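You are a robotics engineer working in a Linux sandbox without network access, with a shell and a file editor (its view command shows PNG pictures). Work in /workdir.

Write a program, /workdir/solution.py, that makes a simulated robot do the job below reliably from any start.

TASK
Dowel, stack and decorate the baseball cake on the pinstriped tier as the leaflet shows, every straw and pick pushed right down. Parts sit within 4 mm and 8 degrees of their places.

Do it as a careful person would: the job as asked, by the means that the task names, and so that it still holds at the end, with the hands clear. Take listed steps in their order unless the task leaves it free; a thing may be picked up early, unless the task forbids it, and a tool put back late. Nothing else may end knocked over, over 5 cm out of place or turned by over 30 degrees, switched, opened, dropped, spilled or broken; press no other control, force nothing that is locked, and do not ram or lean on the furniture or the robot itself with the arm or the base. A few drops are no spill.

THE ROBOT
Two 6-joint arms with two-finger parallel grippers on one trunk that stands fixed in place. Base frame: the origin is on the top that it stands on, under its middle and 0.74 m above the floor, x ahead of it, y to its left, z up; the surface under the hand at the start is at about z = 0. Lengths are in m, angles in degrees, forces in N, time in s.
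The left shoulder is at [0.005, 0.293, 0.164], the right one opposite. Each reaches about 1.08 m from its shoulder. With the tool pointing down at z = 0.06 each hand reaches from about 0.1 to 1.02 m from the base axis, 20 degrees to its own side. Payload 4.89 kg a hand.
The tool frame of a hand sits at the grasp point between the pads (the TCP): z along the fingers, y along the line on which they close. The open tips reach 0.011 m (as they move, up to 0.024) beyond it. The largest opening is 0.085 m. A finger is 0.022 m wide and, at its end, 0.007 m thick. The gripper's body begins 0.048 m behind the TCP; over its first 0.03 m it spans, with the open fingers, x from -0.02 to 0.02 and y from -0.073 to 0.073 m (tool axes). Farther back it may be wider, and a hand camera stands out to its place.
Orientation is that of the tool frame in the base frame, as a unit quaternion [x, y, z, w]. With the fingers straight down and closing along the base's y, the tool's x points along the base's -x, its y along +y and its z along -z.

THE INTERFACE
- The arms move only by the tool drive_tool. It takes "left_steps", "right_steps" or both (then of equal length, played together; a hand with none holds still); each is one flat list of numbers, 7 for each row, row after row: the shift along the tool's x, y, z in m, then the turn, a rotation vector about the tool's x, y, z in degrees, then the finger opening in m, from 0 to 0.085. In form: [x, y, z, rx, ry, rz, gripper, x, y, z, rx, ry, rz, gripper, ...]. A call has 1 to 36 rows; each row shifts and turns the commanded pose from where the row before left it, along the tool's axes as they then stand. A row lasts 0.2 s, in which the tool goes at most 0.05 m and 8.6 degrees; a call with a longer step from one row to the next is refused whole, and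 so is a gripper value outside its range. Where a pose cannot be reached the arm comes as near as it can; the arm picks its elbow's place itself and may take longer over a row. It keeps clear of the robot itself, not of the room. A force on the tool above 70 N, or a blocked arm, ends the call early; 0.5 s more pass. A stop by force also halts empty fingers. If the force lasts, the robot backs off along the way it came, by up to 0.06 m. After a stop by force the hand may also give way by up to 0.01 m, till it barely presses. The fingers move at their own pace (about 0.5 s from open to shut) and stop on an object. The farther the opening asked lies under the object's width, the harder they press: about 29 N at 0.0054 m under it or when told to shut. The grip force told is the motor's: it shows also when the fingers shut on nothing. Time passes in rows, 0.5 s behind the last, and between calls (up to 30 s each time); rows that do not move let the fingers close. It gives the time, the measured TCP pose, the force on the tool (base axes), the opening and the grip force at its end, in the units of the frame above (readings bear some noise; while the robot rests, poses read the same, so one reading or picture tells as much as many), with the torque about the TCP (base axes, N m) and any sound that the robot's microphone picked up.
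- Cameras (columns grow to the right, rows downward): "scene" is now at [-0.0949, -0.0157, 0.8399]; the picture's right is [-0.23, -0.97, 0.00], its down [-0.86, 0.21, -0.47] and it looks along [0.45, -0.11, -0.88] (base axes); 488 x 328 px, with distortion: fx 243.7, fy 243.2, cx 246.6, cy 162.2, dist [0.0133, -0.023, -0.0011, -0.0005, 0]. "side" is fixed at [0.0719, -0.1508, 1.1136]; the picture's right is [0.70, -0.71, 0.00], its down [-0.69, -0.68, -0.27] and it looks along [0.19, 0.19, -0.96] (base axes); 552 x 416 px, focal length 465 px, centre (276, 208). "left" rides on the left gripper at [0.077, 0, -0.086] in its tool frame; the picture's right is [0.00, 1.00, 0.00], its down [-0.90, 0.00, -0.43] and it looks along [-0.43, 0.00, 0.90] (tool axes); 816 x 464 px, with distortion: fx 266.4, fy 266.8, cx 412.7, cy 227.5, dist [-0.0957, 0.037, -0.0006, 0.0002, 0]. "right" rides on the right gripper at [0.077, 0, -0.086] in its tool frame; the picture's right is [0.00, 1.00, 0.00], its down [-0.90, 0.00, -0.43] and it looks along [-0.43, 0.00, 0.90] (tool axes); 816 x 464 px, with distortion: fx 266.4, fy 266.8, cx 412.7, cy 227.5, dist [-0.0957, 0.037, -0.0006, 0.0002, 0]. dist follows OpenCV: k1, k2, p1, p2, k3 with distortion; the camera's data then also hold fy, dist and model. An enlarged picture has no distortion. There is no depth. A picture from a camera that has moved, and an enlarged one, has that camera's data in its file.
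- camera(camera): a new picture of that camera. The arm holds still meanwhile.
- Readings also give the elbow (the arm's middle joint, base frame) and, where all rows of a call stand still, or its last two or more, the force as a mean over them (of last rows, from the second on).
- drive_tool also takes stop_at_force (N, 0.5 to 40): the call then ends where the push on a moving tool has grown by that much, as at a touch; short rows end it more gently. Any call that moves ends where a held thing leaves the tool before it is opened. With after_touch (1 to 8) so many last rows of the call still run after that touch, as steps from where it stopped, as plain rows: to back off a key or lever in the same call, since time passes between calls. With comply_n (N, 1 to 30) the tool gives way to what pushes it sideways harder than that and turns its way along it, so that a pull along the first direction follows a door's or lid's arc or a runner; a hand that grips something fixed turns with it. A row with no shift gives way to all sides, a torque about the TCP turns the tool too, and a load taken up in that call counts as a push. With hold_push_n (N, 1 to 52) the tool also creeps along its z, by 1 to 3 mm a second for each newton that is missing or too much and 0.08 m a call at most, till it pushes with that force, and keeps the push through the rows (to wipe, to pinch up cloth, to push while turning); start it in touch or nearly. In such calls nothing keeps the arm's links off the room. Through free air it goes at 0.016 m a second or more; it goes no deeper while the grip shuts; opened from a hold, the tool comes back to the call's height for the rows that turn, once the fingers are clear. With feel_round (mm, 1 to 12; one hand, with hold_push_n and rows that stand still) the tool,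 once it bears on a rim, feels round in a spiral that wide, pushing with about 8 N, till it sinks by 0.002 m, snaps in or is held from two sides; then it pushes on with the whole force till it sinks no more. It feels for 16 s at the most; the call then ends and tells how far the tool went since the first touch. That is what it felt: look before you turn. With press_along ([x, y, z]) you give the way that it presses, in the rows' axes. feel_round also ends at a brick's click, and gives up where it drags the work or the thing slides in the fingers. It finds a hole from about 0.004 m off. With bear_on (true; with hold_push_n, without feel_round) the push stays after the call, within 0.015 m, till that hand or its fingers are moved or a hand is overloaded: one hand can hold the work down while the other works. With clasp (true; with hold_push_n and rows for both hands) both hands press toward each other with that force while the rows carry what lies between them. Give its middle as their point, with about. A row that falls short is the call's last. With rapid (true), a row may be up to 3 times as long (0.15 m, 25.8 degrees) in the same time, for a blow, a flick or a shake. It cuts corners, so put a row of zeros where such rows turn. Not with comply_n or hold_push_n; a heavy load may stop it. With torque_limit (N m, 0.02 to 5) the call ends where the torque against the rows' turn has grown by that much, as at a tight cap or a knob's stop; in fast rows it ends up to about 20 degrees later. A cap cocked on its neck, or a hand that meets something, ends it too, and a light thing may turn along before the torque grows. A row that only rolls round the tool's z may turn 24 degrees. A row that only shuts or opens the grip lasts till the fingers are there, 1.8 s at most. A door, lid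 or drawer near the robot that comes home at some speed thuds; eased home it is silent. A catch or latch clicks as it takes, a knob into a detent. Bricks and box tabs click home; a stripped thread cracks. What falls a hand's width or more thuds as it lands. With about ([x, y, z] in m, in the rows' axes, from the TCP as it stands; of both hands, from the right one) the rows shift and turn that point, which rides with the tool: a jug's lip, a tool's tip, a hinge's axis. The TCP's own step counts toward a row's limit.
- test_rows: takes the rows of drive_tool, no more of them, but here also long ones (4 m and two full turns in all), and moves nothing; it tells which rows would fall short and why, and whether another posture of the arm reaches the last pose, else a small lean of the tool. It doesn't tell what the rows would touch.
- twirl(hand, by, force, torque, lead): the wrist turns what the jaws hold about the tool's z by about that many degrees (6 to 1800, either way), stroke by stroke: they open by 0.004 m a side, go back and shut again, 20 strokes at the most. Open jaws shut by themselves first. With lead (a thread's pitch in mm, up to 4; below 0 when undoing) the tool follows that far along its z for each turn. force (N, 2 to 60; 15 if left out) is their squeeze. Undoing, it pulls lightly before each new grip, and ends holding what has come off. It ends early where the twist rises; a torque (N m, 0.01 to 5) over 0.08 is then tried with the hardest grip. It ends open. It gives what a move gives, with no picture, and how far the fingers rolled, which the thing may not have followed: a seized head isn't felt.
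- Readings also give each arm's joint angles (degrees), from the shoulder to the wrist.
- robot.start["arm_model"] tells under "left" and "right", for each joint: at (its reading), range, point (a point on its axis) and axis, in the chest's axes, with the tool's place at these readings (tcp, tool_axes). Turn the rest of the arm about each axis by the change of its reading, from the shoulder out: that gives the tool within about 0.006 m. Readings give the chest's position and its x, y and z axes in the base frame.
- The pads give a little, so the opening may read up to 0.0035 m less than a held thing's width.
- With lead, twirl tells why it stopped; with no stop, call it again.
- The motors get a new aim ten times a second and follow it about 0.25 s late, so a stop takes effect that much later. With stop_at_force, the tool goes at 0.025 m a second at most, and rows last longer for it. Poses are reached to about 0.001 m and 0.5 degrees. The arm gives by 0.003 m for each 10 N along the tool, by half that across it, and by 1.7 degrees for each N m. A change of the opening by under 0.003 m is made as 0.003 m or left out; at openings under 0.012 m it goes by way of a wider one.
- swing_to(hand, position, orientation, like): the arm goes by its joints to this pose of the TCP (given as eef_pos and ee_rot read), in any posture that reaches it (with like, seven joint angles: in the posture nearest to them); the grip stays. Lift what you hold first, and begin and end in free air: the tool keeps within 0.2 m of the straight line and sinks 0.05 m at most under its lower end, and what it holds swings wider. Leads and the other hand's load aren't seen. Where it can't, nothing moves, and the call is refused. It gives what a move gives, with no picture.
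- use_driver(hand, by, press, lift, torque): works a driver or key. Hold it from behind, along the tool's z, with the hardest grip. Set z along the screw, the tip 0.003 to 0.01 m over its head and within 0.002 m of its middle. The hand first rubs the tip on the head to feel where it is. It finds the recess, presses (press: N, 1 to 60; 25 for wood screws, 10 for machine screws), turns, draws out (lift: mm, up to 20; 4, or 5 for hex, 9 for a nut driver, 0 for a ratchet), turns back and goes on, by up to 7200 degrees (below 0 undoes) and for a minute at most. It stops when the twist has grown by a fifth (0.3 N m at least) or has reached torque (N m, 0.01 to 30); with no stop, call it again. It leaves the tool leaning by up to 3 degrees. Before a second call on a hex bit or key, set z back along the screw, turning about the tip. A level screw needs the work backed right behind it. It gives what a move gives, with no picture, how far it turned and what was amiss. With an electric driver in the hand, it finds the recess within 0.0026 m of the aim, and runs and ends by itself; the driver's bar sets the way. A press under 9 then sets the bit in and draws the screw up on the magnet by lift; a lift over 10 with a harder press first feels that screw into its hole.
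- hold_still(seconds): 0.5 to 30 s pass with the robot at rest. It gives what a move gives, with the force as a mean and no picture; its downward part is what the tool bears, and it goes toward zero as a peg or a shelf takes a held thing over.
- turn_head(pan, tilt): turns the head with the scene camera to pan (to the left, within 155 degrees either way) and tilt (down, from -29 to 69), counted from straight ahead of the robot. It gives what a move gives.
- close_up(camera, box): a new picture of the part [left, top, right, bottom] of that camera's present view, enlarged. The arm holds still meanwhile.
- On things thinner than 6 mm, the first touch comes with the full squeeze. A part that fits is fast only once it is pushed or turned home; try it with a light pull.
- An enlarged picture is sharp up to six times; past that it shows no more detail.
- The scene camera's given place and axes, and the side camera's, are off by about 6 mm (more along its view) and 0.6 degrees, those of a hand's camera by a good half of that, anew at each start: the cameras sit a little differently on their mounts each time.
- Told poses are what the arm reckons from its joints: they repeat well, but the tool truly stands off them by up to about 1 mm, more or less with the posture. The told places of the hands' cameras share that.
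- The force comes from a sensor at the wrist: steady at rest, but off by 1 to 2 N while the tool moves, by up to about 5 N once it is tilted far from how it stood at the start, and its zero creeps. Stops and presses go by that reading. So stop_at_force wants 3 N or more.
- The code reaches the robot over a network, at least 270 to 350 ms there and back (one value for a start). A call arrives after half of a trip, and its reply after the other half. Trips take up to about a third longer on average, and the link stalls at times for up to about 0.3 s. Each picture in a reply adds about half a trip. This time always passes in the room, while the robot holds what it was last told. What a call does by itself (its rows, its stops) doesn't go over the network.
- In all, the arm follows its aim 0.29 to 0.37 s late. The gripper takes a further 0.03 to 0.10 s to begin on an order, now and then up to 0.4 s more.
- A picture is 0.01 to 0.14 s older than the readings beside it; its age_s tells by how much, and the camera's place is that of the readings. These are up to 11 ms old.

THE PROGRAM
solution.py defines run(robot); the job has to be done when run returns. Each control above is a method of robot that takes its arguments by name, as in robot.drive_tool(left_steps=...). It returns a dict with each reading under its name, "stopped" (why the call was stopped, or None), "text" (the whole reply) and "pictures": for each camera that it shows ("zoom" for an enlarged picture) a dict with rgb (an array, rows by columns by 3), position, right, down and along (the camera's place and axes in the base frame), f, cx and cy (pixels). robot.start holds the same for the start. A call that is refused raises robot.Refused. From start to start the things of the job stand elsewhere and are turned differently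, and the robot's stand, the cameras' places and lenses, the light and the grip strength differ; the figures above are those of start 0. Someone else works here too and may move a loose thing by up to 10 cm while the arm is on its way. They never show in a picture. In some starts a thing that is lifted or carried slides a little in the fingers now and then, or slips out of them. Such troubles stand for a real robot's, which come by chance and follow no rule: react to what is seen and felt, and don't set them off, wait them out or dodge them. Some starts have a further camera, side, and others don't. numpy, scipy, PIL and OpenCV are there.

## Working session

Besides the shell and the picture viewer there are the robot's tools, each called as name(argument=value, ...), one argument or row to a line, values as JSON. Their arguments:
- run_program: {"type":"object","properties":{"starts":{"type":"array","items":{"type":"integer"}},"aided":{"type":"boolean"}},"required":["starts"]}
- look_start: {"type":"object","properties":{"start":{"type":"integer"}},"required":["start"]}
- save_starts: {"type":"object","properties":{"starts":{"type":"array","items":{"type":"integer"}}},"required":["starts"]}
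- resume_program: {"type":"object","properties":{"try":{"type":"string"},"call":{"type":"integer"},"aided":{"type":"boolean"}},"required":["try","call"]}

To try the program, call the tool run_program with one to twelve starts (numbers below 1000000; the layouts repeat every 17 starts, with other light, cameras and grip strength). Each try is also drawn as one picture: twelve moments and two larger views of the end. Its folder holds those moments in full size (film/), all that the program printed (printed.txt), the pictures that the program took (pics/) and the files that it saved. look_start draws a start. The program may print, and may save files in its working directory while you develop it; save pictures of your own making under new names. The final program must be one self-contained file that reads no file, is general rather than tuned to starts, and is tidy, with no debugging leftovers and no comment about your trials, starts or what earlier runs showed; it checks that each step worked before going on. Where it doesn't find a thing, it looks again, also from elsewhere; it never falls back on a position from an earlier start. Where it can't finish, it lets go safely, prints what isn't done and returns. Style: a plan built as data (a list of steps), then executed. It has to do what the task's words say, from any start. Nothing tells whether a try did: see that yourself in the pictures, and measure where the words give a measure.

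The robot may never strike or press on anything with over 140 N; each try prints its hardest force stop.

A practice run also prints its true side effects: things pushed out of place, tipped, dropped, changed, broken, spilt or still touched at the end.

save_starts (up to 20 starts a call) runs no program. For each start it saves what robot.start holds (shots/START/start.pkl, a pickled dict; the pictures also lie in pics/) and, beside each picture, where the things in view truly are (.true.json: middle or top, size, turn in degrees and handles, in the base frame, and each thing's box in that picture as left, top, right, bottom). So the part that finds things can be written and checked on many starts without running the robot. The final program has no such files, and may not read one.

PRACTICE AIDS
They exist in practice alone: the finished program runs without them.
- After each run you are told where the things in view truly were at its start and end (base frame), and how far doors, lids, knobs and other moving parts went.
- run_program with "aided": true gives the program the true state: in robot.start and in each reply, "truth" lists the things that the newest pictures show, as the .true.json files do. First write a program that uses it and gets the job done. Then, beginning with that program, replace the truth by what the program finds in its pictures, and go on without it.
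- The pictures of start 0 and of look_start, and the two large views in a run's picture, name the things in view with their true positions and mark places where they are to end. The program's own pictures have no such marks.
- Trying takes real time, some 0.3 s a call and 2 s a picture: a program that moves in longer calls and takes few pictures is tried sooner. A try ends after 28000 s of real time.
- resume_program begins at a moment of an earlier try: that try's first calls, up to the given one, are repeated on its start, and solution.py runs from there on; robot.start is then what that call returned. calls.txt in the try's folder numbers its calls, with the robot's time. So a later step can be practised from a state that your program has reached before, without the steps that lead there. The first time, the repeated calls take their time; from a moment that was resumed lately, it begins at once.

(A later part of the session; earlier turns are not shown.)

```bash
cd /workdir; ls; wc -l src/*.py; cat mk.sh mkw.sh res.sh; cat src/dev.py
```

```text
bad.pkl
cam.py
dv.py
e1.py
e10.py
e11.py
e12.py
e13.py
e14.py
e15.py
e16.py
e17.py
e18.py
e19.py
e2.py
e20.py
e21.py
e22.py
e23.py
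e24.py
e25.py
e26.py
e27.py
e3.py
e4.py
e5.py
e6.py
e7.py
e8.py
e9.py
ed.py
lay.py
lib0.py
m1.py
mk.sh
mkw.sh
nb.pkl
ortho.py
pics
res.sh
runs
shots
sim.py
solution.py
src
start0
t_46.py
t_6.py
t_63.py
t_68.py
t_a.py
t_aim.py
t_b.py
t_b12.py
t_back.py
t_ball.py
t_be.py
t_bs.py
t_c.py
t_cal.py
t_cl.py
t_cl2.py
t_cl3.py
t_col.py
t_dent.py
t_fake.py
t_fp.py
t_g.py
t_gap.py
t_hg.py
t_kin.py
t_leaf.py
t_leaf2.py
t_lie.py
t_ly.py
t_ly2.py
t_ly3.py
t_m.py
t_mc.py
t_mc2.py
t_mc3.py
t_nb.py
t_p.py
t_plan.py
t_pre.py
t_r.py
t_r2.py
t_r3.py
t_rb.py
t_rim.py
t_roll.py
t_roll2.py
t_room.py
t_room2.py
t_s.py
t_sil.py
t_sil2.py
t_st.py
t_tip0.py
t_tip1.py
t_tip2.py
t_v.py
t_w.py
t_wall.py
t_x.py
t_yaw.py
tile.py
v
    26 src/dev.py
   323 src/p1_arm.py
   108 src/p2_kit.py
   378 src/p3_motion.py
   137 src/p4_view.py
   508 src/p5_find.py
   247 src/p6_survey.py
   311 src/p7_sticks.py
   325 src/p8_grass.py
   154 src/p9_ball.py
   129 src/p9a_roll.py
    78 src/p9m_room.py
   108 src/p9z_plan.py
    16 src/truths.py
  2848 total
#!/bin/sh
cd /workdir; cat src/p[0-9]*.py src/dev.py "$@" > solution.py
#!/bin/sh
# mkw.sh WORLDFILE exp.py
cd /workdir; python3 -c "
import pickle,sys,numpy as np
w=pickle.load(open('$1','rb'))
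for p in w['lenses'].values(): p['rgb']=np.array(p['rgb'].shape) if p['rgb'].ndim>1 else p['rgb']
print('WORLD =',repr(pickle.dumps(w)))" > /tmp/w.py; shift; ./mk.sh /tmp/w.py "$@"
#!/bin/sh
# res.sh RUN STEPNAME : build a solution that goes on after that step
cd /workdir; n=$(echo "$2" | tr ' ' '_'); w=runs/$1/w_$n.world; [ -f $w ] || w=runs/$1/w.world
cat > /tmp/r.py <<F
def _resume(rig, steps):
    load_world(rig, pickle.loads(WORLD)); return steps[[s.name for s in steps].index('$2') + 1:]
DEV['resume'] = _resume
_Rig = Rig
def Rig(robot):
    robot.start.setdefault('pictures', {}); return _Rig(robot)
F
./mkw.sh $w /tmp/r.py; python3 -c "
import pickle,solution; w=pickle.load(open('$w','rb')); t=w.get('time')
if t: print([l for l in open('runs/$1/calls.txt') if float(l.split()[1])<=t+0.05][-1])"


import pickle, time
np.set_printoptions(precision=4, suppress=True, linewidth=170, legacy='1.25')
DEV = dict(n=0, rig=None, log=None)
def note(*a):
    if DEV['log'] is None: DEV['log'] = open('log.txt', 'w')
    print('%4.0f' % (DEV['rig'].state['time_s'] if DEV['rig'] else 0), *a, file=DEV['log'], flush=True)
def tr(rig, *names):
    t = rig.state.get('truth') or []
    t = t['things'] if isinstance(t, dict) else t
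    return [x for x in t if any(n in x['name'] for n in names)]
def brief(ts): return ' '.join('%s%s y%s t%s z%s' % (t['name'][:4], t['centre'], t['yaw'], t['tilt'], t['foot_top_z']) for t in ts)
def keepv(view, name, **more):
    d = {k: x for k, x in view.__dict__.items() if k not in ('tones', '_logs')}; d['rgb'] = cv2.imencode('.png', view.rgb[:, :, ::-1])[1]
    DEV['n'] += 1
    pickle.dump(dict(view=d, truth=DEV['rig'] and DEV['rig'].state.get('truth'), **more), open('%03d_%s.pkl' % (DEV['n'], name.replace(' ', '_')), 'wb'))
def save_world(rig, name):
    ts = rig.things
    pickle.dump(dict(things=[(t.kind, t.foot, t.yaw, ts.index(t.on) if t.on else None) for t in ts], room=astuple(rig.room), lenses={k: dict(p, rgb=np.array(p['rgb'].shape)) for k, p in rig.lenses.items() if k in ('left', 'right')},
                     hands=[(h.mount, h.grey, h.opening) for h in rig.hands], time=rig.state['time_s']), open(name + '.world', 'wb'))
def load_world(rig, w):
    rig.things = [Thing(k, np.array(f), y) for k, f, y, _ in w['things']]
    for t, x in zip(rig.things, w['things']): t.on = None if x[3] is None else rig.things[x[3]]
    rig.room = Room(*(np.delete(w['room'], 1) if len(w['room']) == 5 else w['room'])); rig.lenses = {k: dict(p, rgb=np.zeros(p['rgb'], np.uint8) if p['rgb'].ndim == 1 else p['rgb']) for k, p in w['lenses'].items()}
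    for h, x in zip(rig.hands, w['hands']): h.mount, h.grey, h.opening = x
```

```bash
cd /workdir; cat src/p9a_roll.py
```

```text
# ---------------------------------------------------------------- standing a fallen ball up

ROLL_OPENING, ROLL_PUSH, ROLL_RISE, TIP_HALF = 0.002, 4.0, 0.06, 0.009
LEANING, TIPPED = 138, 42       # tilts of the ball: at which it still rests on its dome, and from which it rights itself


def tilt_of(top):
    return np.degrees(np.arccos(top[2]))


@dataclass
class Stroke:
    """The shut finger tips rest on the toppled ball and roll it one way."""
    ball: Thing
    way: np.ndarray
    angle: float

    def __post_init__(self):
        angles = np.radians(np.linspace(0, self.angle, int(self.angle / 1.8) + 2))
        self.turns, self.step = Rotation.from_rotvec(np.outer(angles, np.cross(UP, self.way))), angles[1]
        tops = self.turns.apply(self.ball.toppled)
        heights = np.maximum(LYING_MIDDLE, BALL_MIDDLE * tops[:, 2] + PLATE_RADIUS * np.hypot(*tops[:, :2].T))
        advance = (np.cumsum(heights) - heights[0]) * self.step
        self.middles = self.ball.foot + np.outer(advance, self.way) + np.outer(heights, UP)
        self.outcome = replace(self.ball, foot=at_height(self.middles[-1], 0), toppled=tops[-1])

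    def job(self, ball):
        first, *_, last = self.track()
        return Job(*(Visit(tip, ROLL_RISE, ROLL_OPENING, [], [ball], back=finger_reach(0)) for tip in (first, last)),
                   turns=[0])


class Rocking(Stroke):
    """Rolls the ball by the middle of its board, which stays uppermost."""

    def track(self):
        tops = self.turns.apply(self.ball.toppled)
        return self.middles - BALL_MIDDLE * tops + np.outer(TIP_HALF * np.tan(np.arccos(-tops[:, 2])), UP)


class Righting(Stroke):
    """Rolls the ball by its dome, from behind its board, onto the board's rim and over that."""

    def __post_init__(self):
        super().__post_init__()
        self.outcome = replace(self.ball, foot=self.outcome.foot + 0.033 * self.way, toppled=None)

    def track(self):
        rim = PLATE_RADIUS * self.ball.toppled[2] - BALL_MIDDLE * self.ball.toppled @ self.way
        tip, tips = self.middles[0] + min(rim - 0.016, -0.036) * self.way, []
        for middle in self.middles:
            overhang = max(apart(tip, middle) - TIP_HALF, 0)
            tips.append(at_height(tip, middle[2] + np.sqrt(BALL_RADIUS ** 2 - overhang ** 2)))
            tip = tip + tips[-1][2] * self.step * self.way
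        return np.array(tips)


def righting(ball):
    return Righting(ball, -unit(at_height(ball.toppled, 0)), tilt_of(ball.toppled) - TIPPED)


def ways_up(ball):
    """Lists of strokes that stand the ball up: at once, or after leaning its board one way or another."""
    if tilt_of(ball.toppled) < 160:
        yield [righting(ball)]
    board = -ball.toppled
    for facing in ring(1.0, heading(board) + np.arange(0, 360, 15)):
        goal = np.sin(np.radians(LEANING)) * facing - np.cos(np.radians(LEANING)) * UP
        way = unit(at_height(goal - board, 0) + 1e-6 * facing)
        axis = np.cross(UP, way)
        angle = np.degrees(np.arctan2(np.cross(board, goal) @ axis, board @ goal - (board @ axis) ** 2))
        if angle > 15:
            rocking = Rocking(ball, way, angle)
            yield [rocking, righting(rocking.outcome)]


def plan_stroke(rig, ball):
    """The first stroke of the shortest way to stand the ball up that is free for it and for a hand."""
    posts = [p for thing in rig.things if thing is not ball for p in thing.posts()]
    posts += MAST + [hand.arm.column() for hand in rig.hands]
    options = []
    for strokes in ways_up(ball):
        end = strokes[-1].outcome.foot
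        middles = np.concatenate([stroke.middles for stroke in strokes] + [[end + LYING_MIDDLE * UP]])
        gaps = np.minimum(gap_to_posts(middles, posts), rig.room.side_gap(middles)) - BALL_RADIUS
        if gaps.min() > min(gaps[0], 0.005) - 0.004 and end[0] > 0.15:
            options.append((len(strokes) * (100 + strokes[0].angle / 4 + 2000 * max(0.05 - gaps[-1], 0)), strokes))
    for _, strokes in sorted(options, key=lambda option: option[0]):
        pick = ball_visit(ball, strokes[-1].outcome.foot)
        jobs = [stroke.job(ball) for stroke in strokes] + [Job(pick, pick, turns=[0], tilts=BALL_TILTS)]
        if all(least_cost(rig, job) < np.inf for job in jobs):
            note('strokes', [(round(heading(s.way)), round(s.angle)) for s in strokes], pick.spot)  # dev
            return strokes[0]
    raise OutOfReach('the ball lies where it cannot be stood up')


def roll_ball(rig, ball, stroke):
    stance, track = choose_stance(rig, stroke.job(ball)), stroke.track()
    hand, axes, start = stance.hand, stance.pick_axes, stance.job.pick.tcp(stance.pick_axes)
    hand.opening = ROLL_OPENING
    hand.travel(stance.picking[-1])
    if hand.feel(start + 0.014 * UP, axes, step=0.005) or hand.feel(start - 0.012 * UP, axes, step=0.0008):
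        note('touch', ((hand.position - start) * 1000).round(1), hand.force)  # dev
        rows = [(hand.position + tip - track[0], axes, ROLL_OPENING) for tip in track]
        if DEV.get('watch'):  # dev
            rows = rows[:1] * 6 + rows  # dev
            for k in [0] + list(range(7, len(rows), 12)):  # dev
                part = rows[k:k + 12] if k else rows[:7]  # dev
                off = hand.position - rows[max(k - 1, 0)][0]  # dev
                hand.follow([(p + off, a, o) for p, a, o in part], settle=0, hold_push_n=ROLL_PUSH); picture(hand)  # dev
                note('  part', round(stroke.angle * min(1, (k + len(part) - 7) / (len(rows) - 7))), ((hand.position - part[-1][0]) * 1000).round(1), hand.force, brief(tr(rig, 'baseball')))  # dev
        else:  # dev
          hand.follow(rows[:1] * 6 + rows, settle=1, hold_push_n=ROLL_PUSH)
        note('rolled', ((hand.position - stance.job.place.tcp(axes)) * 1000).round(1), hand.force)  # dev
        rig.shift(ball, stroke.outcome)
    hand.rise(ROLL_RISE, step=0.01)


def stand_ball_up(rig, ball):
    """Takes a close look at the ball; if it has toppled, rolls it back onto its board."""
    for _ in range(6):
        examine(rig.hands, ball)
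        note('ball', ball.foot, ball.toppled is not None and (round(tilt_of(ball.toppled)), round(heading(-ball.toppled))), brief(tr(rig, 'baseball')))  # dev
        if ball.toppled is None:
            return
        roll_ball(rig, ball, plan_stroke(rig, ball))
    raise Trouble('the ball does not stand up')
```

```bash
cd /workdir; cat src/p7_sticks.py
```

```text
# ---------------------------------------------------------------- straws, rod and picks

STICK_OPENING, HOVER = 0.03, 0.014
PAD_MIDDLE, SWING_STEP = 0.011, 4             # where a stick can pivot, beyond the TCP; degrees
FLAG_PLAY = np.array([0, 4, -4, 8, -8])       # how far a flag may stand askew between the pads
SCAN = ((0, 0), (-0.004, 0), (0.004, 0), (0, 0.003), (0, -0.003), (-0.008, 0), (0.008, 0))
DITHER = [np.zeros(3)] * 2 + ring(0.0014, (0, 180, 90, 270)) + ring(0.0028, range(0, 360, 60))


@dataclass
class Seat:
    """Where a kind of stick belongs: a hole of a tier, and the stick's turn against the tier."""
    kind: str
    tier: str
    hole: np.ndarray
    turn: float = 0.0

    def mouth(self, rig):
        return rig.the(self.tier).point(self.hole, TOPS[self.tier])

    def yaw(self, rig):
        return rig.the(self.tier).yaw + self.turn

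    def occupant(self, rig):
        return next((stick for stick in rig.all(self.kind, placed=True)
                     if apart(stick.foot, self.mouth(rig)) < 0.008), None)

    def fill(self, rig, stick):
        stick.foot = self.mouth(rig) - STICKS[self.kind].sink * UP
        stick.on, stick.yaw = rig.the(self.tier), self.yaw(rig)


def stick_job(rig, seat, stick):
    kind, mouth = STICKS[stick.kind], seat.mouth(rig)
    pick = Visit(stick.foot + kind.grip * UP, max(RACK_TOP - kind.racked + 0.015, 0.045), STICK_OPENING,
                 [stick.top - 0.003 * UP], [stick])
    depth = min(kind.sink, kind.grip - finger_reach(0) - 0.002)
    place = Visit(mouth + (kind.grip - depth) * UP, depth + HOVER, kind.width + 0.012,
                  [mouth + 0.003 * UP], [stick], rig.the(seat.tier))
    if not kind.flat:
        return Job(pick, place)
    turns = seat.yaw(rig) - stick.yaw + np.arange(0, 360, kind.flat)
    if stick.kind == 'star':
        return Job(pick, place, stick.yaw + np.array([0, 180]), turns)
    return Job(pick, place, stick.yaw + 180 + FLAG_PLAY, turns, yaw_costs=abs(FLAG_PLAY) / 2)


def spare_sticks(rig, kind):
    """Those still in their rack, first the ones that are most in the right arm's way."""
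    return sorted(rig.all(kind, placed=False), key=lambda stick: rig.right.arm.distance(stick.foot))


def rehearse_stick(rig, seat):
    if seat.occupant(rig):
        return 0.0
    for stick in spare_sticks(rig, seat.kind):
        cost = least_cost(rig, stick_job(rig, seat, stick))
        if np.isfinite(cost):
            seat.fill(rig, stick)
            return cost
    return np.inf


def plan_stick(rig, seat):
    trouble = Trouble(f'no {seat.kind} is left')
    for stick in spare_sticks(rig, seat.kind):
        try:
            return stick, choose_stance(rig, stick_job(rig, seat, stick))
        except Trouble as error:
            trouble = error
    raise trouble


def pinch_stick(hand, kind):
    """Shuts the fingers on a stick, no harder than it takes to hold it."""
    for number, pinch in enumerate(kind.pinches):
        if number:
            hand.grip(kind.width + 0.009)
        hand.grip(kind.width - pinch)
        note('grip', pinch, hand.width, hand.squeeze)  # dev
        if hand.squeeze > 3.5:
            return


def take_stick(stance, stick):
    """Draws the stick out of its rack."""
    hand, kind = stance.hand, STICKS[stick.kind]
    hand.opening = STICK_OPENING
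    hand.travel(stance.picking[-1])
    view = close_up(hand, [stick.top, stick.top - 0.03 * UP], 0.035)
    seen, score = fit_stick(view, stick)
    keepv(view, 'pre_' + stick.kind, stick=stick.foot, yaw=stick.yaw, kind=stick.kind)  # dev
    note('pre', stick.kind, round(score, 2), round(likeness([view], seen), 2), ((seen.foot - stick.foot)[:2] * 1000).round(1))  # dev
    if score < 0.2 or likeness([view], seen) < 0.3:
        raise Trouble(f'the {stick.kind} is not where it was')
    spot, above = seen.foot + kind.grip * UP, hand.position[2]
    hand.go(at_height(spot, above - 0.008), stance.pick_axes)
    touched = hand.feel(spot, stance.pick_axes, step=0.005, force=5)
    if not touched:
        pinch_stick(hand, kind)
    if touched or not hand.gripping or abs(hand.width - kind.width) > 0.004:
        hand.release(STICK_OPENING)
        hand.go(at_height(hand.position, above))
        raise Trouble(f'the fingers have missed the {stick.kind}')
    hand.take(stick)
    hand.rise(stance.job.pick.rise, step=0.015)


def move_tip(hand, axes, place, **options):
    """Takes the held stick's end to a place, or till it touches something."""
    return hand.feel(place - axes @ hand.hold, axes, **options)


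def back_out(hand, mouth):
    """Lifts the held stick's end off the top that it has met; if that came early, it hangs lower."""
    if hand.held_foot[2] > mouth[2] + 0.001:
        note('hangs lower', hand.held_foot[2] - mouth[2], hand.force)  # dev
        hand.note_foot(at_height(hand.held_foot, mouth[2] - 0.001))
    hand.rise(mouth[2] + 0.005 - hand.held_foot[2], step=0.004)


def hover(hand, axes, mouth, offset):
    """Takes the held stick's end to a place just above the hole; a touch counts if it comes twice."""
    for _ in range(3):
        if not all(move_tip(hand, axes, mouth + offset, step=step) for step in (0.002, 0.001)):
            return
        back_out(hand, mouth)


def look_at_tip(hand, mouth):
    view = close_up(hand, [hand.held_foot + 0.025 * UP, mouth], 0.018)
    keepv(view, 'aim_' + hand.held.kind, tip=hand.held_foot, hole=mouth, kind=hand.held.kind)  # dev
    return view


def find_hole(hand, mouth):
    """Where a hole is seen, or None; the held stick steps aside while it hides too much of it."""
    back, side = -unit(at_height(hand.axes[:, 0], 0)), hand.axes[:, 1]
    for aside in (None, 0.007 * (back + side), -0.014 * side):
        if aside is not None:
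            hand.feel(hand.position + aside, step=0.002)
        seen = fit_hole(look_at_tip(hand, mouth), mouth, hand.held_foot, STICKS[hand.held.kind].stem)
        if seen is not None:
            return seen
    return None


def find_tip(hand, axes, mouth):
    """Notes where the held stick's end is, by holding its edge in front of the dark hole; tells whether it showed."""
    stem, ray = STICKS[hand.held.kind].stem, mouth - hand.position - axes @ CAMERA
    away = unit(at_height(ray, 0))
    height = min(stem * -ray[2] / (ray @ away), HOVER)
    offsets, wanted = list(SCAN), 0.33
    while offsets:
        hover(hand, axes, mouth, offsets.pop(0) @ np.array([away, axes[:, 1]]) + height * UP)
        seen, clearness = fit_tip(look_at_tip(hand, mouth), at_height(mouth, hand.held_foot[2]), stem, hand.position)
        if clearness > wanted:
            hand.note_foot(seen)
            if clearness > 0.5:
                return True
            offsets, wanted = list(SCAN), min(clearness + 0.08, 0.5)
    return False


def right_stick(stance, axes, mouth):
    """A pennant can swing between the pads; tilts the hand back for as long as it hides the hole. Gives the axes."""
    hand, swing = stance.hand, turn('y', SWING_STEP)
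    for _ in range(12 if STICKS[hand.held.kind].lean else 0):
        move_tip(hand, axes, mouth + HOVER * UP - 0.008 * unit(at_height(axes[:, 0], 0)), step=0.004)
        if hole_is_bare(look_at_tip(hand, mouth), mouth):
            break
        joints = hand.arm.solve(hand.position, axes @ swing.T)
        if (hand.space([hand.held]).gaps(joints, hand.opening) < LEAST_GAP).any():
            raise OutOfReach(f'the {hand.held.kind} has swung too far')
        pivot = PAD_MIDDLE * unit(hand.hold)
        hand.hold, hand.load[:, :3] = pivot + swing @ (hand.hold - pivot), hand.load[:, :3] @ swing.T
        axes, stance.pick_axes, stance.place_axes = np.array([axes, stance.pick_axes, stance.place_axes]) @ swing.T
    return axes


def sound_tip(hand, axes, mouth):
    """Draws the held stick out, and notes how low it hangs by touching the rim of the hole with it."""
    rim = mouth - 0.005 * unit(at_height(axes[:, 0], 0))
    hand.rise(mouth[2] + 0.025 - hand.held_foot[2], step=0.004)
    move_tip(hand, axes, rim + 0.025 * UP, step=0.002)
    if move_tip(hand, axes, rim - 0.032 * UP, step=0.0007):
        note('sounded', hand.held_foot[2] - mouth[2])  # dev
        hand.note_foot(at_height(hand.held_foot, mouth[2] - 0.001))


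def enter_hole(hand, axes, mouth, forces):
    """Feels whether the held stick's end goes into a hole here."""
    hover(hand, axes, mouth, 0.0025 * UP)
    for force in forces:
        move_tip(hand, axes, mouth - 0.008 * UP, step=0.0007, force=force)
        note('entry', force, ((hand.held_foot - mouth) * 1000).round(1))  # dev
        if hand.held_foot[2] < mouth[2] - 0.0052:
            return True
    return False


def push_home(hand, axes, mouth, sink):
    """Pushes the held stick down till it bottoms, or as far as the fingers can follow; gives the depth.

    If the fingers go on past the bottom, they have slid down the stick, and that counts as no depth."""
    level, limit = mouth - axes @ hand.hold, STICKS[hand.held.kind].grip - finger_reach(0) - 0.002
    hand.feel(level - (limit if limit < sink else sink - 0.009) * UP, axes, step=0.003, force=4)
    for force in (4, 5.5):
        if limit > sink or level[2] - hand.position[2] < limit - 0.002:
            hand.feel(level - min(sink + 0.008, limit) * UP, axes, force=force)
        note('home', round((level[2] - hand.position[2]) * 1000, 1), bool(hand.rig.state['stopped']))  # dev
        if level[2] - hand.position[2] > min(sink, limit) - 0.007:
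            break
    depth = level[2] - hand.position[2]
    return depth if depth < sink + 0.0055 else 0.0


def sink_stick(stance, axes, mouth, sink):
    """Works the held stick into a hole that is `sink` deep; a straw is later pressed the rest of the way."""
    hand = stance.hand
    enough = min(sink - 0.007, 0.025 if 'straw' in hand.held.kind else sink)
    for offset in DITHER:
        axes = right_stick(stance, axes, mouth)
        forces = (3, 5) if find_tip(hand, axes, mouth) else (3,)
        if enter_hole(hand, axes, mouth + offset, forces):
            if push_home(hand, axes, mouth + offset, sink) > enough:
                return
            sound_tip(hand, axes, mouth)
        back_out(hand, mouth)
    raise Trouble(f'the {hand.held.kind} does not go into its hole')


def return_stick(stance):
    """Stands the held stick in its rack again."""
    hand, stick, place = stance.hand, stance.hand.held, stance.job.place
    if apart(hand.position, place.spot) < 0.01:
        hand.go(at_height(hand.position, place.spot[2] + place.rise), step=0.008)
    hand.travel(stance.picking[-1])
    slot = at_height(stick.foot, RACK_TOP)
    seen = find_hole(hand, slot)
    sink_stick(stance, stance.pick_axes, slot if seen is None else seen, RACK_TOP - stick.foot[2])
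    hand.release(STICK_OPENING)
    hand.rise(stance.job.pick.rise)


def insert_stick(stance, mouth):
    """Sets the held stick into a hole and lets go; gives where the hole was seen."""
    hand, kind = stance.hand, STICKS[stance.hand.held.kind]
    hand.travel(stance.placing[-1])
    mouth = find_hole(hand, mouth)
    if mouth is None:
        raise Trouble('the hole is not where it was')
    sink_stick(stance, stance.place_axes, mouth, kind.sink)
    hand.release(kind.width + 0.012)
    return mouth


def press_straw(hand, straw):
    """Presses a straw flush with the shut finger tips."""
    above = hand.position
    hand.grip(0.004)
    flush = straw.top + finger_reach(0) * UP
    hand.feel(flush + 0.024 * UP, step=0.004)
    hand.feel(flush + 0.0005 * UP, force=5)
    hand.go(above)


def check_stick(hand, stick):
    """Makes sure by a close picture that the stick stands in its hole, and a straw flush."""
    for _ in range(3):
        view = close_up(hand, [stick.top, stick.top - 0.02 * UP], 0.03)
        keepv(view, 'after_' + stick.kind, stick=stick.foot, yaw=stick.yaw, kind=stick.kind)  # dev
        if 'straw' in stick.kind:
            pride = straw_pride(view, stick)
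            note('pride', pride)  # dev
            if pride is None:
                break
            if pride < 0.0025:
                return
            press_straw(hand, stick)
        else:
            seen, score = fit_stick(view, stick)
            note('stands', round(score, 2), round(likeness([view], seen), 2), ((seen.foot - stick.foot)[:2] * 1000).round(1))  # dev
            if score > 0.18 and likeness([view], seen) > 0.2:
                return
            break
    raise Trouble(f'the {stick.kind} is not seen to be home')


def set_stick(rig, seat):
    stick = seat.occupant(rig)
    if stick:
        hand = go_and_look(rig.hands, stick.top, 0.15, tilts=(20, 30, 10), ignore=rig.things)
        check_stick(hand, stick)
        return
    stick, stance = plan_stick(rig, seat)
    hand = stance.hand
    try:
        take_stick(stance, stick)
        mouth = insert_stick(stance, seat.mouth(rig))
    except Trouble:
        if hand.held and hand.gripping:
            return_stick(stance)
        raise
    seat.fill(rig, stick)
    stick.foot = at_height(mouth, stick.foot[2])
    hand.rise(0.04)
    check_stick(hand, stick)
    note('true', brief(sorted(tr(rig, stick.kind.split()[-1]), key=lambda t: apart(t['centre'], mouth))[:1]), mouth)  # dev
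```

```bash
cd /workdir; cat src/p1_arm.py src/p2_kit.py
```

```text
import itertools
from contextlib import suppress
from dataclasses import astuple, dataclass, field, replace
from functools import cached_property

import cv2
import numpy as np
from scipy.ndimage import maximum_filter1d
from scipy.optimize import least_squares, linear_sum_assignment
from scipy.signal import find_peaks
from scipy.spatial.transform import Rotation

UP = np.array([0.0, 0.0, 1.0])


class Trouble(Exception):
    """A step did not work out."""


class OutOfReach(Trouble):
    """No arm has a free posture for it."""


# ---------------------------------------------------------------- geometry

def wrap(degrees, period=360.0):
    return (degrees + period / 2) % period - period / 2


def heading(vector):
    return float(np.degrees(np.arctan2(vector[1], vector[0])))


def toward(degrees):
    return np.array([np.cos(np.radians(degrees)), np.sin(np.radians(degrees)), 0.0])


def unit(vector):
    return vector / np.linalg.norm(vector, axis=-1, keepdims=True)


def at_height(point, z):
    return np.array([point[0], point[1], z])


def apart(a, b):
    """Distance as seen from above."""
    return float(np.hypot(a[0] - b[0], a[1] - b[1]))


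def turn(axis, degrees):
    return Rotation.from_euler(axis, degrees, degrees=True).as_matrix()


def fingers_down(yaw, tilt=0.0):
    """Tool axes with the camera on the side `yaw`; `tilt` raises the camera over the fingers."""
    return turn('z', yaw) @ np.diag([1.0, -1.0, -1.0]) @ turn('y', tilt)


# ---------------------------------------------------------------- the arms

CAMERA = np.array([0.077, 0.0, -0.086])
HOUSING, UPPER_ARM, FOREARM, GRIPPER, LOAD = range(5)
LEAST_GAP = np.array([-0.001, 0.002, 0.002, 0.002, 0.002])


def finger_reach(opening):
    """How far the finger tips stand beyond the TCP."""
    return 0.024 - 0.013 * (opening / 0.085) ** 3


def gripper_balls(opening):
    """Balls (x, y, z, radius) that cover the gripper, in the tool frame."""
    tip, half = finger_reach(opening), opening / 2
    balls = [(0, 0, -0.065, 0.02), (-0.042, 0, -0.122, 0.02), (0.055, 0, -0.12, 0.022)]
    for side in (1, -1):
        balls += [(0, side * (half + 0.004), tip - 0.009, 0.011),
                  (0, side * (half + 0.005), tip - 0.026, 0.012),
                  (0, side * (half + 0.014), tip - 0.045, 0.018),
                  (0, side * (half / 2 + 0.035), -0.048, 0.019),
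                  (0, side * 0.055, -0.073, 0.02), (0, side * 0.027, -0.068, 0.021),
                  (0.02, side * 0.02, -0.103, 0.02), (-0.02, side * 0.02, -0.103, 0.02),
                  (-0.046, side * 0.008, -0.096, 0.016), (0.083, side * 0.009, -0.103, 0.022)]
    return np.array(balls)


class Arm:
    """Kinematics of one six-joint arm; the left one is the mirror image of the right."""

    SHOULDER = np.array([0.06, -0.42, 0.164])
    UPPER, FORE, SIDE, WRIST, TOOL = 0.425, 0.392, 0.134, 0.1, 0.242
    LOW = np.array([-165.0, -90.0, 10.0, -60.0, 15.0, -173.0])
    HIGH = np.array([165.0, 105.0, 159.0, 265.0, 165.0, 173.0])

    def __init__(self, name):
        self.name = name
        self.mirror = np.array([1.0, 1.0 if name == 'right' else -1.0, 1.0])
        self.berth = 0.0        # added to the size of the shoulder, which sweeps low over the bench

    @staticmethod
    def _plane(q1):
        zero = np.zeros_like(q1)
        return (np.stack([np.cos(q1), np.sin(q1), zero], -1),
                np.stack([-np.sin(q1), np.cos(q1), zero], -1))

    @staticmethod
    def _lean(out, angle):
        return np.sin(angle)[:, None] * out + np.cos(angle)[:, None] * UP

    def solve(self, positions, axes):
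        """Joint angles for tool poses; NaN where a pose is out of reach."""
        positions = np.atleast_2d(positions) * self.mirror
        axes = np.broadcast_to(axes, (len(positions), 3, 3))
        x, z = axes[:, :, 0] * self.mirror, axes[:, :, 2] * self.mirror
        wrist = positions - self.TOOL * z - self.SHOULDER
        radius = np.hypot(wrist[:, 0], wrist[:, 1])
        with np.errstate(invalid='ignore', divide='ignore'):
            q1 = np.arctan2(wrist[:, 1], wrist[:, 0]) - np.arcsin(self.SIDE / radius)
            out, side = self._plane(q1)
            q5 = np.arccos((z * side).sum(1))
            pitch = np.arctan2(-(z * out).sum(1), -z[:, 2])
            offset = self._lean(out, pitch + np.pi / 2)
            joint = wrist - self.WRIST * offset
            u, v = (joint * out).sum(1), joint[:, 2]
            q3 = np.arccos((u * u + v * v - self.UPPER ** 2 - self.FORE ** 2)
                           / (2 * self.UPPER * self.FORE))
            q2 = np.arctan2(u, v) - np.arctan2(self.FORE * np.sin(q3),
                                               self.UPPER + self.FORE * np.cos(q3))
            q6 = np.arctan2((x * np.cross(offset, z)).sum(1), -(x * offset).sum(1))
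            q = np.degrees(np.stack([q1, q2, q3, q2 + q3 - pitch, q5, q6], 1))
            q[~(((q >= self.LOW) & (q <= self.HIGH)).all(1) & (radius > 0.185))] = np.nan
        return q

    def _chain(self, joints):
        """The links as (from, to, radius, group), and the tool pose, for the right arm."""
        q1, q2, q3, q4, q5, q6 = np.radians(np.atleast_2d(joints)).T
        out, side = self._plane(q1)
        elbow = self.SHOULDER + self.UPPER * self._lean(out, q2)
        joint = elbow + self.FORE * self._lean(out, q2 + q3)
        offset = self._lean(out, q2 + q3 - q4 + np.pi / 2)
        wrist = joint + self.SIDE * side + self.WRIST * offset
        z = (np.sin(q5)[:, None] * self._lean(out, q2 + q3 - q4 + np.pi)
             + np.cos(q5)[:, None] * side)
        x = np.sin(q6)[:, None] * np.cross(offset, z) - np.cos(q6)[:, None] * offset
        root, top = self.SHOULDER + 0.138 * side, elbow + 0.138 * side
        links = [(self.SHOULDER + 0.05 * side, root, 0.06, 2, HOUSING),
                 (root, root, 0.083 + self.berth, 1, HOUSING),
                 (0.85 * root + 0.15 * top, top, 0.08, 7, UPPER_ARM),
                 (elbow + 0.007 * side, joint + 0.007 * side, 0.06, 9, FOREARM),
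                 (joint - 0.01 * side, joint + self.SIDE * side, 0.052, 4, FOREARM),
                 (wrist - 0.11 * offset, wrist + 0.005 * offset, 0.05, 4, FOREARM),
                 (wrist - 0.02 * z, wrist + 0.122 * z, 0.044, 5, GRIPPER)]
        return links, wrist + self.TOOL * z, x, z

    def poses(self, joints):
        _, tcp, x, z = self._chain(joints)
        x, z = x * self.mirror, z * self.mirror
        return tcp * self.mirror, np.stack([x, np.cross(z, x), z], -1)

    def body(self, joints, opening, load=None):
        """Balls that cover the arm and its load: centres for each posture, radii, groups."""
        links = self._chain(joints)[0]
        tcp, axes = self.poses(joints)
        centres, radii, groups = [], [], []
        for start, end, radius, count, group in links:
            share = np.linspace(0, 1, count)[:, None]
            centres.append((start[:, None] * (1 - share) + end[:, None] * share) * self.mirror)
            radii += [radius] * count
            groups += [group] * count
        for balls, group in ((gripper_balls(opening), GRIPPER), (load, LOAD)):
            if balls is not None:
                centres.append(tcp[:, None] + balls[:, :3] @ axes.transpose(0, 2, 1))
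                radii += list(balls[:, 3])
                groups += [group] * len(balls)
        return np.concatenate(centres, 1), np.array(radii), np.array(groups)

    def distance(self, point):
        return apart(point, self.SHOULDER * self.mirror)

    def column(self):
        """The fixed column under the shoulder, as a post."""
        x, y, z = self.SHOULDER * self.mirror
        return post((x, y), 0.066, z + 0.07)


# ---------------------------------------------------------------- the room

def post(centre, radius, top, foot=0.0, rounding=0.0):
    """An upright cylinder with rounded edges."""
    return (centre[0], centre[1], radius, foot, top, rounding)


def gap_to_posts(points, posts):
    if not len(posts):
        return np.full(points.shape[:-1], np.inf)
    x, y, radius, foot, top, rounding = np.array(posts, np.float32).T
    points = points.astype(np.float32)[..., None]
    across = np.hypot(points[..., 0, :] - x, points[..., 1, :] - y) - radius + rounding
    along = np.maximum(points[..., 2, :] - top, foot - points[..., 2, :]) + rounding
    gap = (np.hypot(np.maximum(across, 0), np.maximum(along, 0))
           + np.minimum(np.maximum(across, along), 0) - rounding)
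    return gap.min(-1)


def gap_between(centres, radii, others, other_radii):
    """For each ball of each posture, the gap to the nearest of the other balls."""
    squares = ((centres ** 2).sum(-1)[..., None] + (others ** 2).sum(-1)[..., None, :]
               - 2 * centres @ np.swapaxes(others, -1, -2))
    return (np.sqrt(np.maximum(squares, 0)) - other_radii).min(-1) - radii


MAST = [post((0.0, 0.0), 0.055, 0.1), post((-0.03, 0.0), 0.028, 0.25), post((-0.055, 0.0), 0.032, 0.5),
        post((-0.09, 0.0), 0.035, 0.75), post((-0.1, 0.0), 0.12, 1.0, foot=0.72)]


@dataclass
class Room:
    """The fixed surroundings, as limits beyond which the bench is not known to be free."""
    right_wall: float = -9.0
    leaflet_foot: float = 0.55
    leaflet_end: float = -9.0
    neighbour: float = 9.0

    def gap(self, points):
        return np.minimum(points[..., 2], self.side_gap(points))

    def side_gap(self, points):
        """The gap to all but the bench itself."""
        x, y, z = np.moveaxis(points, -1, 0)
        leaflet = np.maximum.reduce([0.89 * (self.leaflet_foot + 0.5 * z - x), z - 0.27,
                                     self.leaflet_end - y])
        tray = np.maximum.reduce([self.neighbour - y, 0.7 * (self.neighbour - y + z - 0.025),
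                                  z - 0.085, 0.2 - x])
        kit = np.maximum.reduce([self.neighbour + 0.15 - y, z - 0.2, 0.22 - x])
        back_wall = min(self.leaflet_foot, 0.55) + 0.21
        return np.minimum.reduce([y - self.right_wall, back_wall - x, leaflet, tray, kit])


def densely(path):
    """Postures close together along a path."""
    return np.concatenate([np.linspace(a, b, int(abs(b - a)[:5].max() / 1.5 + abs(b - a)[5] / 8) + 2)
                           for a, b in zip(path, path[1:])])


@dataclass
class Space:
    """Everything that one arm has to keep clear of."""
    arm: Arm
    room: Room
    posts: list
    other: tuple = None

    def gaps(self, joints, opening, load=None):
        """The smallest gap of each group of links in each posture; some count for less."""
        joints = np.atleast_2d(joints)
        gaps = np.full((len(joints), LOAD + 1), -1.0)
        valid = np.flatnonzero(np.isfinite(joints).all(1))
        for chunk in np.array_split(valid, len(valid) // 300 + 1):
            if len(chunk):
                gaps[chunk] = self._gaps(*self.arm.body(joints[chunk], opening, load))
        return gaps

    def _gaps(self, centres, radii, groups):
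        gap = np.minimum(self.room.gap(centres), gap_to_posts(centres, self.posts + MAST)) - radii
        gap[:, groups == HOUSING] *= 2
        if self.other is not None:
            gap = np.minimum(gap, 0.6 * gap_between(centres, radii, *self.other) + 0.004)
        hand, trunk = groups >= GRIPPER, groups <= UPPER_ARM
        own = np.minimum(
            gap_between(centres[:, hand], radii[hand], centres[:, trunk], radii[trunk]),
            gap_to_posts(centres[:, hand], [self.arm.column()]) - radii[hand])
        gap[:, hand] = np.minimum(gap[:, hand], 0.7 * own + 0.004)
        return np.stack([gap[:, groups == g].min(1, initial=1.0) for g in range(LOAD + 1)], 1)

    def shoulder_gap(self, start, goals):
        """The smallest gap that the shoulder passes when the first joint turns to each goal."""
        turns = np.arange(-180, 181)
        centres, radii, groups = self.arm.body([(start + t, 0, 90, 90, 90, 0) for t in turns], 0.0)
        housing = groups == HOUSING
        gap = 2 * (gap_to_posts(centres[:, housing], self.posts) - radii[housing]).min(1)
        passed = np.r_[np.minimum.accumulate(gap[180::-1])[:0:-1], np.minimum.accumulate(gap[180:])]
        passed = np.where(passed > gap[180] - 0.002, gap, passed)
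        return np.interp(np.nan_to_num(goals) - start, turns, passed)

    def route(self, start, goal, opening, load=None):
        """A short list of postures with free straight joint moves between, and its spare room."""
        ends = self.gaps([start, goal], opening, load).min(0)
        wanted = np.minimum(ends - 0.002, [0.015, 0.015, 0.02, 0.025, 0.02])
        legs = {}

        def leg(a, b):
            key = (a.tobytes(), b.tobytes())
            if key not in legs:
                legs[key] = self.gaps(densely([a, b]), opening, load).min(0)
            return legs[key]

        best, best_slack = None, -np.inf
        for path in self._paths(start, goal):
            gaps = np.min([leg(a, b) for a, b in zip(path, path[1:])], axis=0)
            slack = (gaps - wanted)[1:].min() + 0.2 * min(gaps[HOUSING] - wanted[HOUSING], 0)
            if slack > best_slack and (gaps >= np.minimum(wanted, LEAST_GAP)).all():
                best, best_slack = path, slack
                if slack >= 0:
                    break
        return best, best_slack

    def _paths(self, start, goal):
        """Ways to try, the shortest first: direct, raised at either end, turning separately."""
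        paths = []
        for a, b in itertools.product([start] + self._above(start), [goal] + self._above(goal)):
            for middle in ([], [np.r_[b[0], a[1:]]], [np.r_[a[0], b[1:]]], [np.r_[a[:5], b[5]]],
                           [np.r_[b[:5], a[5]]]):
                path = [start, a, *middle, b, goal]
                paths.append([q for i, q in enumerate(path) if i == 0 or q is not path[i - 1]])
        return sorted(paths, key=lambda p: sum(abs(b - a).max() + 5 for a, b in zip(p, p[1:])))

    def _above(self, joints):
        """Postures with the tool higher up than in this one, also drawn in or pushed out."""
        (tcp,), (axes,) = self.arm.poses(joints)
        out = unit(at_height(tcp - self.arm.SHOULDER * self.arm.mirror, 0))
        places = [tcp + rise * UP + shift * out for rise, shift in
                  ((0.06, 0), (0.14, 0), (0.25, 0), (0.1, -0.08), (0.2, -0.2), (0.15, 0.12))]
        return [q for q in self.arm.solve(places, axes) if np.isfinite(q).all()]


# ---------------------------------------------------------------- the kit

BASE_TOP, GRASS_TOP, BALL_TOP, RACK_TOP = 0.107, 0.062, 0.078, 0.04
TOPS = {'base': BASE_TOP, 'grass': GRASS_TOP, 'ball': BALL_TOP, 'rack': RACK_TOP}
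BALL_RADIUS, BALL_MIDDLE, GRASS_RADIUS = 0.046, 0.032, 0.058
PLATE_RADIUS, LYING_MIDDLE = 0.045, 0.0455      # the ball's board; its middle's height when it has toppled
RACK_SIZE = (0.189, 0.094)
ROD_HOLE, WIDE_HOLE, NARROW_HOLE, CHAMFER = 0.0068, 0.0063, 0.0033, 0.001


def ring(radius, angles):
    return [radius * toward(angle) for angle in angles]


# Holes in a tier's own frame, whose x points to the front of the cake.
STRAW_HOLES = ring(0.0431, (135, -135, 45, -45))
CANDLE_HOLES = ring(0.086, (0, 32, -32, 64, -64))
PENNANT_HOLES = ring(0.086, (-128, 128))
GRASS_HOLES = ring(0.031, (180, 60, -60))
SLOTS = [np.array([along, across, 0.0]) for across in (0.023, -0.023)
         for along in (-0.069, -0.023, 0.023, 0.069)]


@dataclass
class Stick:
    """A kind of upright part; heights count from its lower end."""
    length: float
    width: float        # between the pads
    pinches: tuple      # how far under its width the fingers are told to close, in turn, till they hold it
    stem: float         # radius of the lower end
    racked: float       # height of the lower end in the rack
    sink: float         # how deep it goes into its hole
    grip: float         # height of the TCP on it
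    coloured: list      # points that show its colour
    flat: int = 0       # 0: round; else the angle after which it looks the same again
    lean: float = 0.0   # how far its own weight tips its top over, in the play of a hole


def upright(low, high):
    return [(0, 0, z) for z in np.linspace(low, high, 6)]


# The first touch on a thing can come with the full squeeze, so on soft ones it has to be a light one.
FIRM, GENTLE = (0.005,), (0, 0.0004, 0.0004, 0.0008, 0.0008, 0.0012, 0.0012, 0.0016, 0.0022, 0.003)
FLAG_CLOTH = [(x, 0, 0.122 + z * (0.055 - x)) for x in (0.01, 0.02, 0.03, 0.04) for z in (0.0, 0.15)]
PENNANT = Stick(0.135, 0.006, GENTLE, 0.003, 0.004, 0.022, 0.133, FLAG_CLOTH, 360, lean=0.005)
STICKS = {
    'long straw': Stick(0.0945, 0.012, FIRM, 0.006, 0.02, 0.095, 0.0985, upright(0.05, 0.092)),
    'short straw': Stick(0.058, 0.012, FIRM, 0.006, 0.02, 0.058, 0.062, upright(0.036, 0.056)),
    'rod': Stick(0.187, 0.012, FIRM, 0.006, 0.005, 0.095, 0.18, upright(0.11, 0.183)),
    'candle': Stick(0.086, 0.013, FIRM, 0.003, 0.02, 0.022, 0.082, upright(0.05, 0.08)),
    'red pennant': PENNANT,
    'yellow pennant': PENNANT,
    'star': Stick(0.082, 0.008, GENTLE, 0.003, 0.02, 0.022, 0.076,
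                  [(x, 0, 0.062) for x in (-0.012, -0.006, 0, 0.006, 0.012)], 180),
}
RACKS = (['long straw'] * 4 + ['short straw'] * 3 + ['rod'],
         ['candle'] * 5 + ['red pennant', 'yellow pennant', 'star'])

# Rounded upright cylinders (x, y, radius, foot, top, rounding) that cover each thing.
FLAG = [(0.012, 0, 0.008, 0.11, 0.137, 0), (0.028, 0, 0.008, 0.118, 0.137, 0),
        (0.046, 0, 0.009, 0.125, 0.137, 0)]
SHAPES = {
    'base': [(0, 0, 0.101, 0, BASE_TOP, 0), (0, 0, 0.123, 0, 0.01, 0)],
    'grass': [(0, 0, GRASS_RADIUS, 0, GRASS_TOP, 0), (0, 0, 0.067, 0, 0.008, 0)],
    'ball': [(0, 0, 0.047, -0.015, 0.079, 0.047)],
    'toppled': [(0, 0, 0.056, -0.011, 0.102, 0.056)],
    'rack': [(slot[0], slot[1], 0.032, 0, RACK_TOP, 0) for slot in SLOTS],
    **{kind: [(0, 0, stick.width / 2, 0, stick.length, 0)] for kind, stick in STICKS.items()},
}
SHAPES['red pennant'] += FLAG
SHAPES['yellow pennant'] += FLAG
SHAPES['star'] += [(side * 0.013, 0, 0.008, 0.043, 0.072, 0) for side in (1, -1)]


@dataclass(eq=False)
class Thing:
    kind: str
    foot: np.ndarray
    yaw: float = 0.0
    on: 'Thing' = None          # the rack or tier that carries it
    toppled: np.ndarray = None  # where a lying ball's top points

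    @property
    def placed(self):
        return self.on is not None and self.on.kind != 'rack'

    def point(self, local, z=0.0):
        return self.foot + turn('z', self.yaw) @ np.asarray(local, float) + z * UP

    @property
    def top(self):
        return self.point((0, 0, TOPS[self.kind] if self.kind in TOPS else STICKS[self.kind].length))

    def posts(self):
        return [post(self.point((x, y, 0)), radius, self.foot[2] + top, self.foot[2] + foot, rounding)
                for x, y, radius, foot, top, rounding in SHAPES[self.kind if self.toppled is None else 'toppled']]

    def as_load(self, position, axes):
        """Balls that cover the thing, in the frame of a tool that holds it at this pose."""
        balls = []
        for x, y, radius, foot, top, _ in self.posts():
            half = min(radius, (top - foot) / 2)
            for z in np.linspace(foot + half, top - half, int((top - foot) / max(radius, 0.012)) + 1):
                balls.append((*(axes.T @ (np.array([x, y, z]) - position)), radius))
        return np.array(balls)
```

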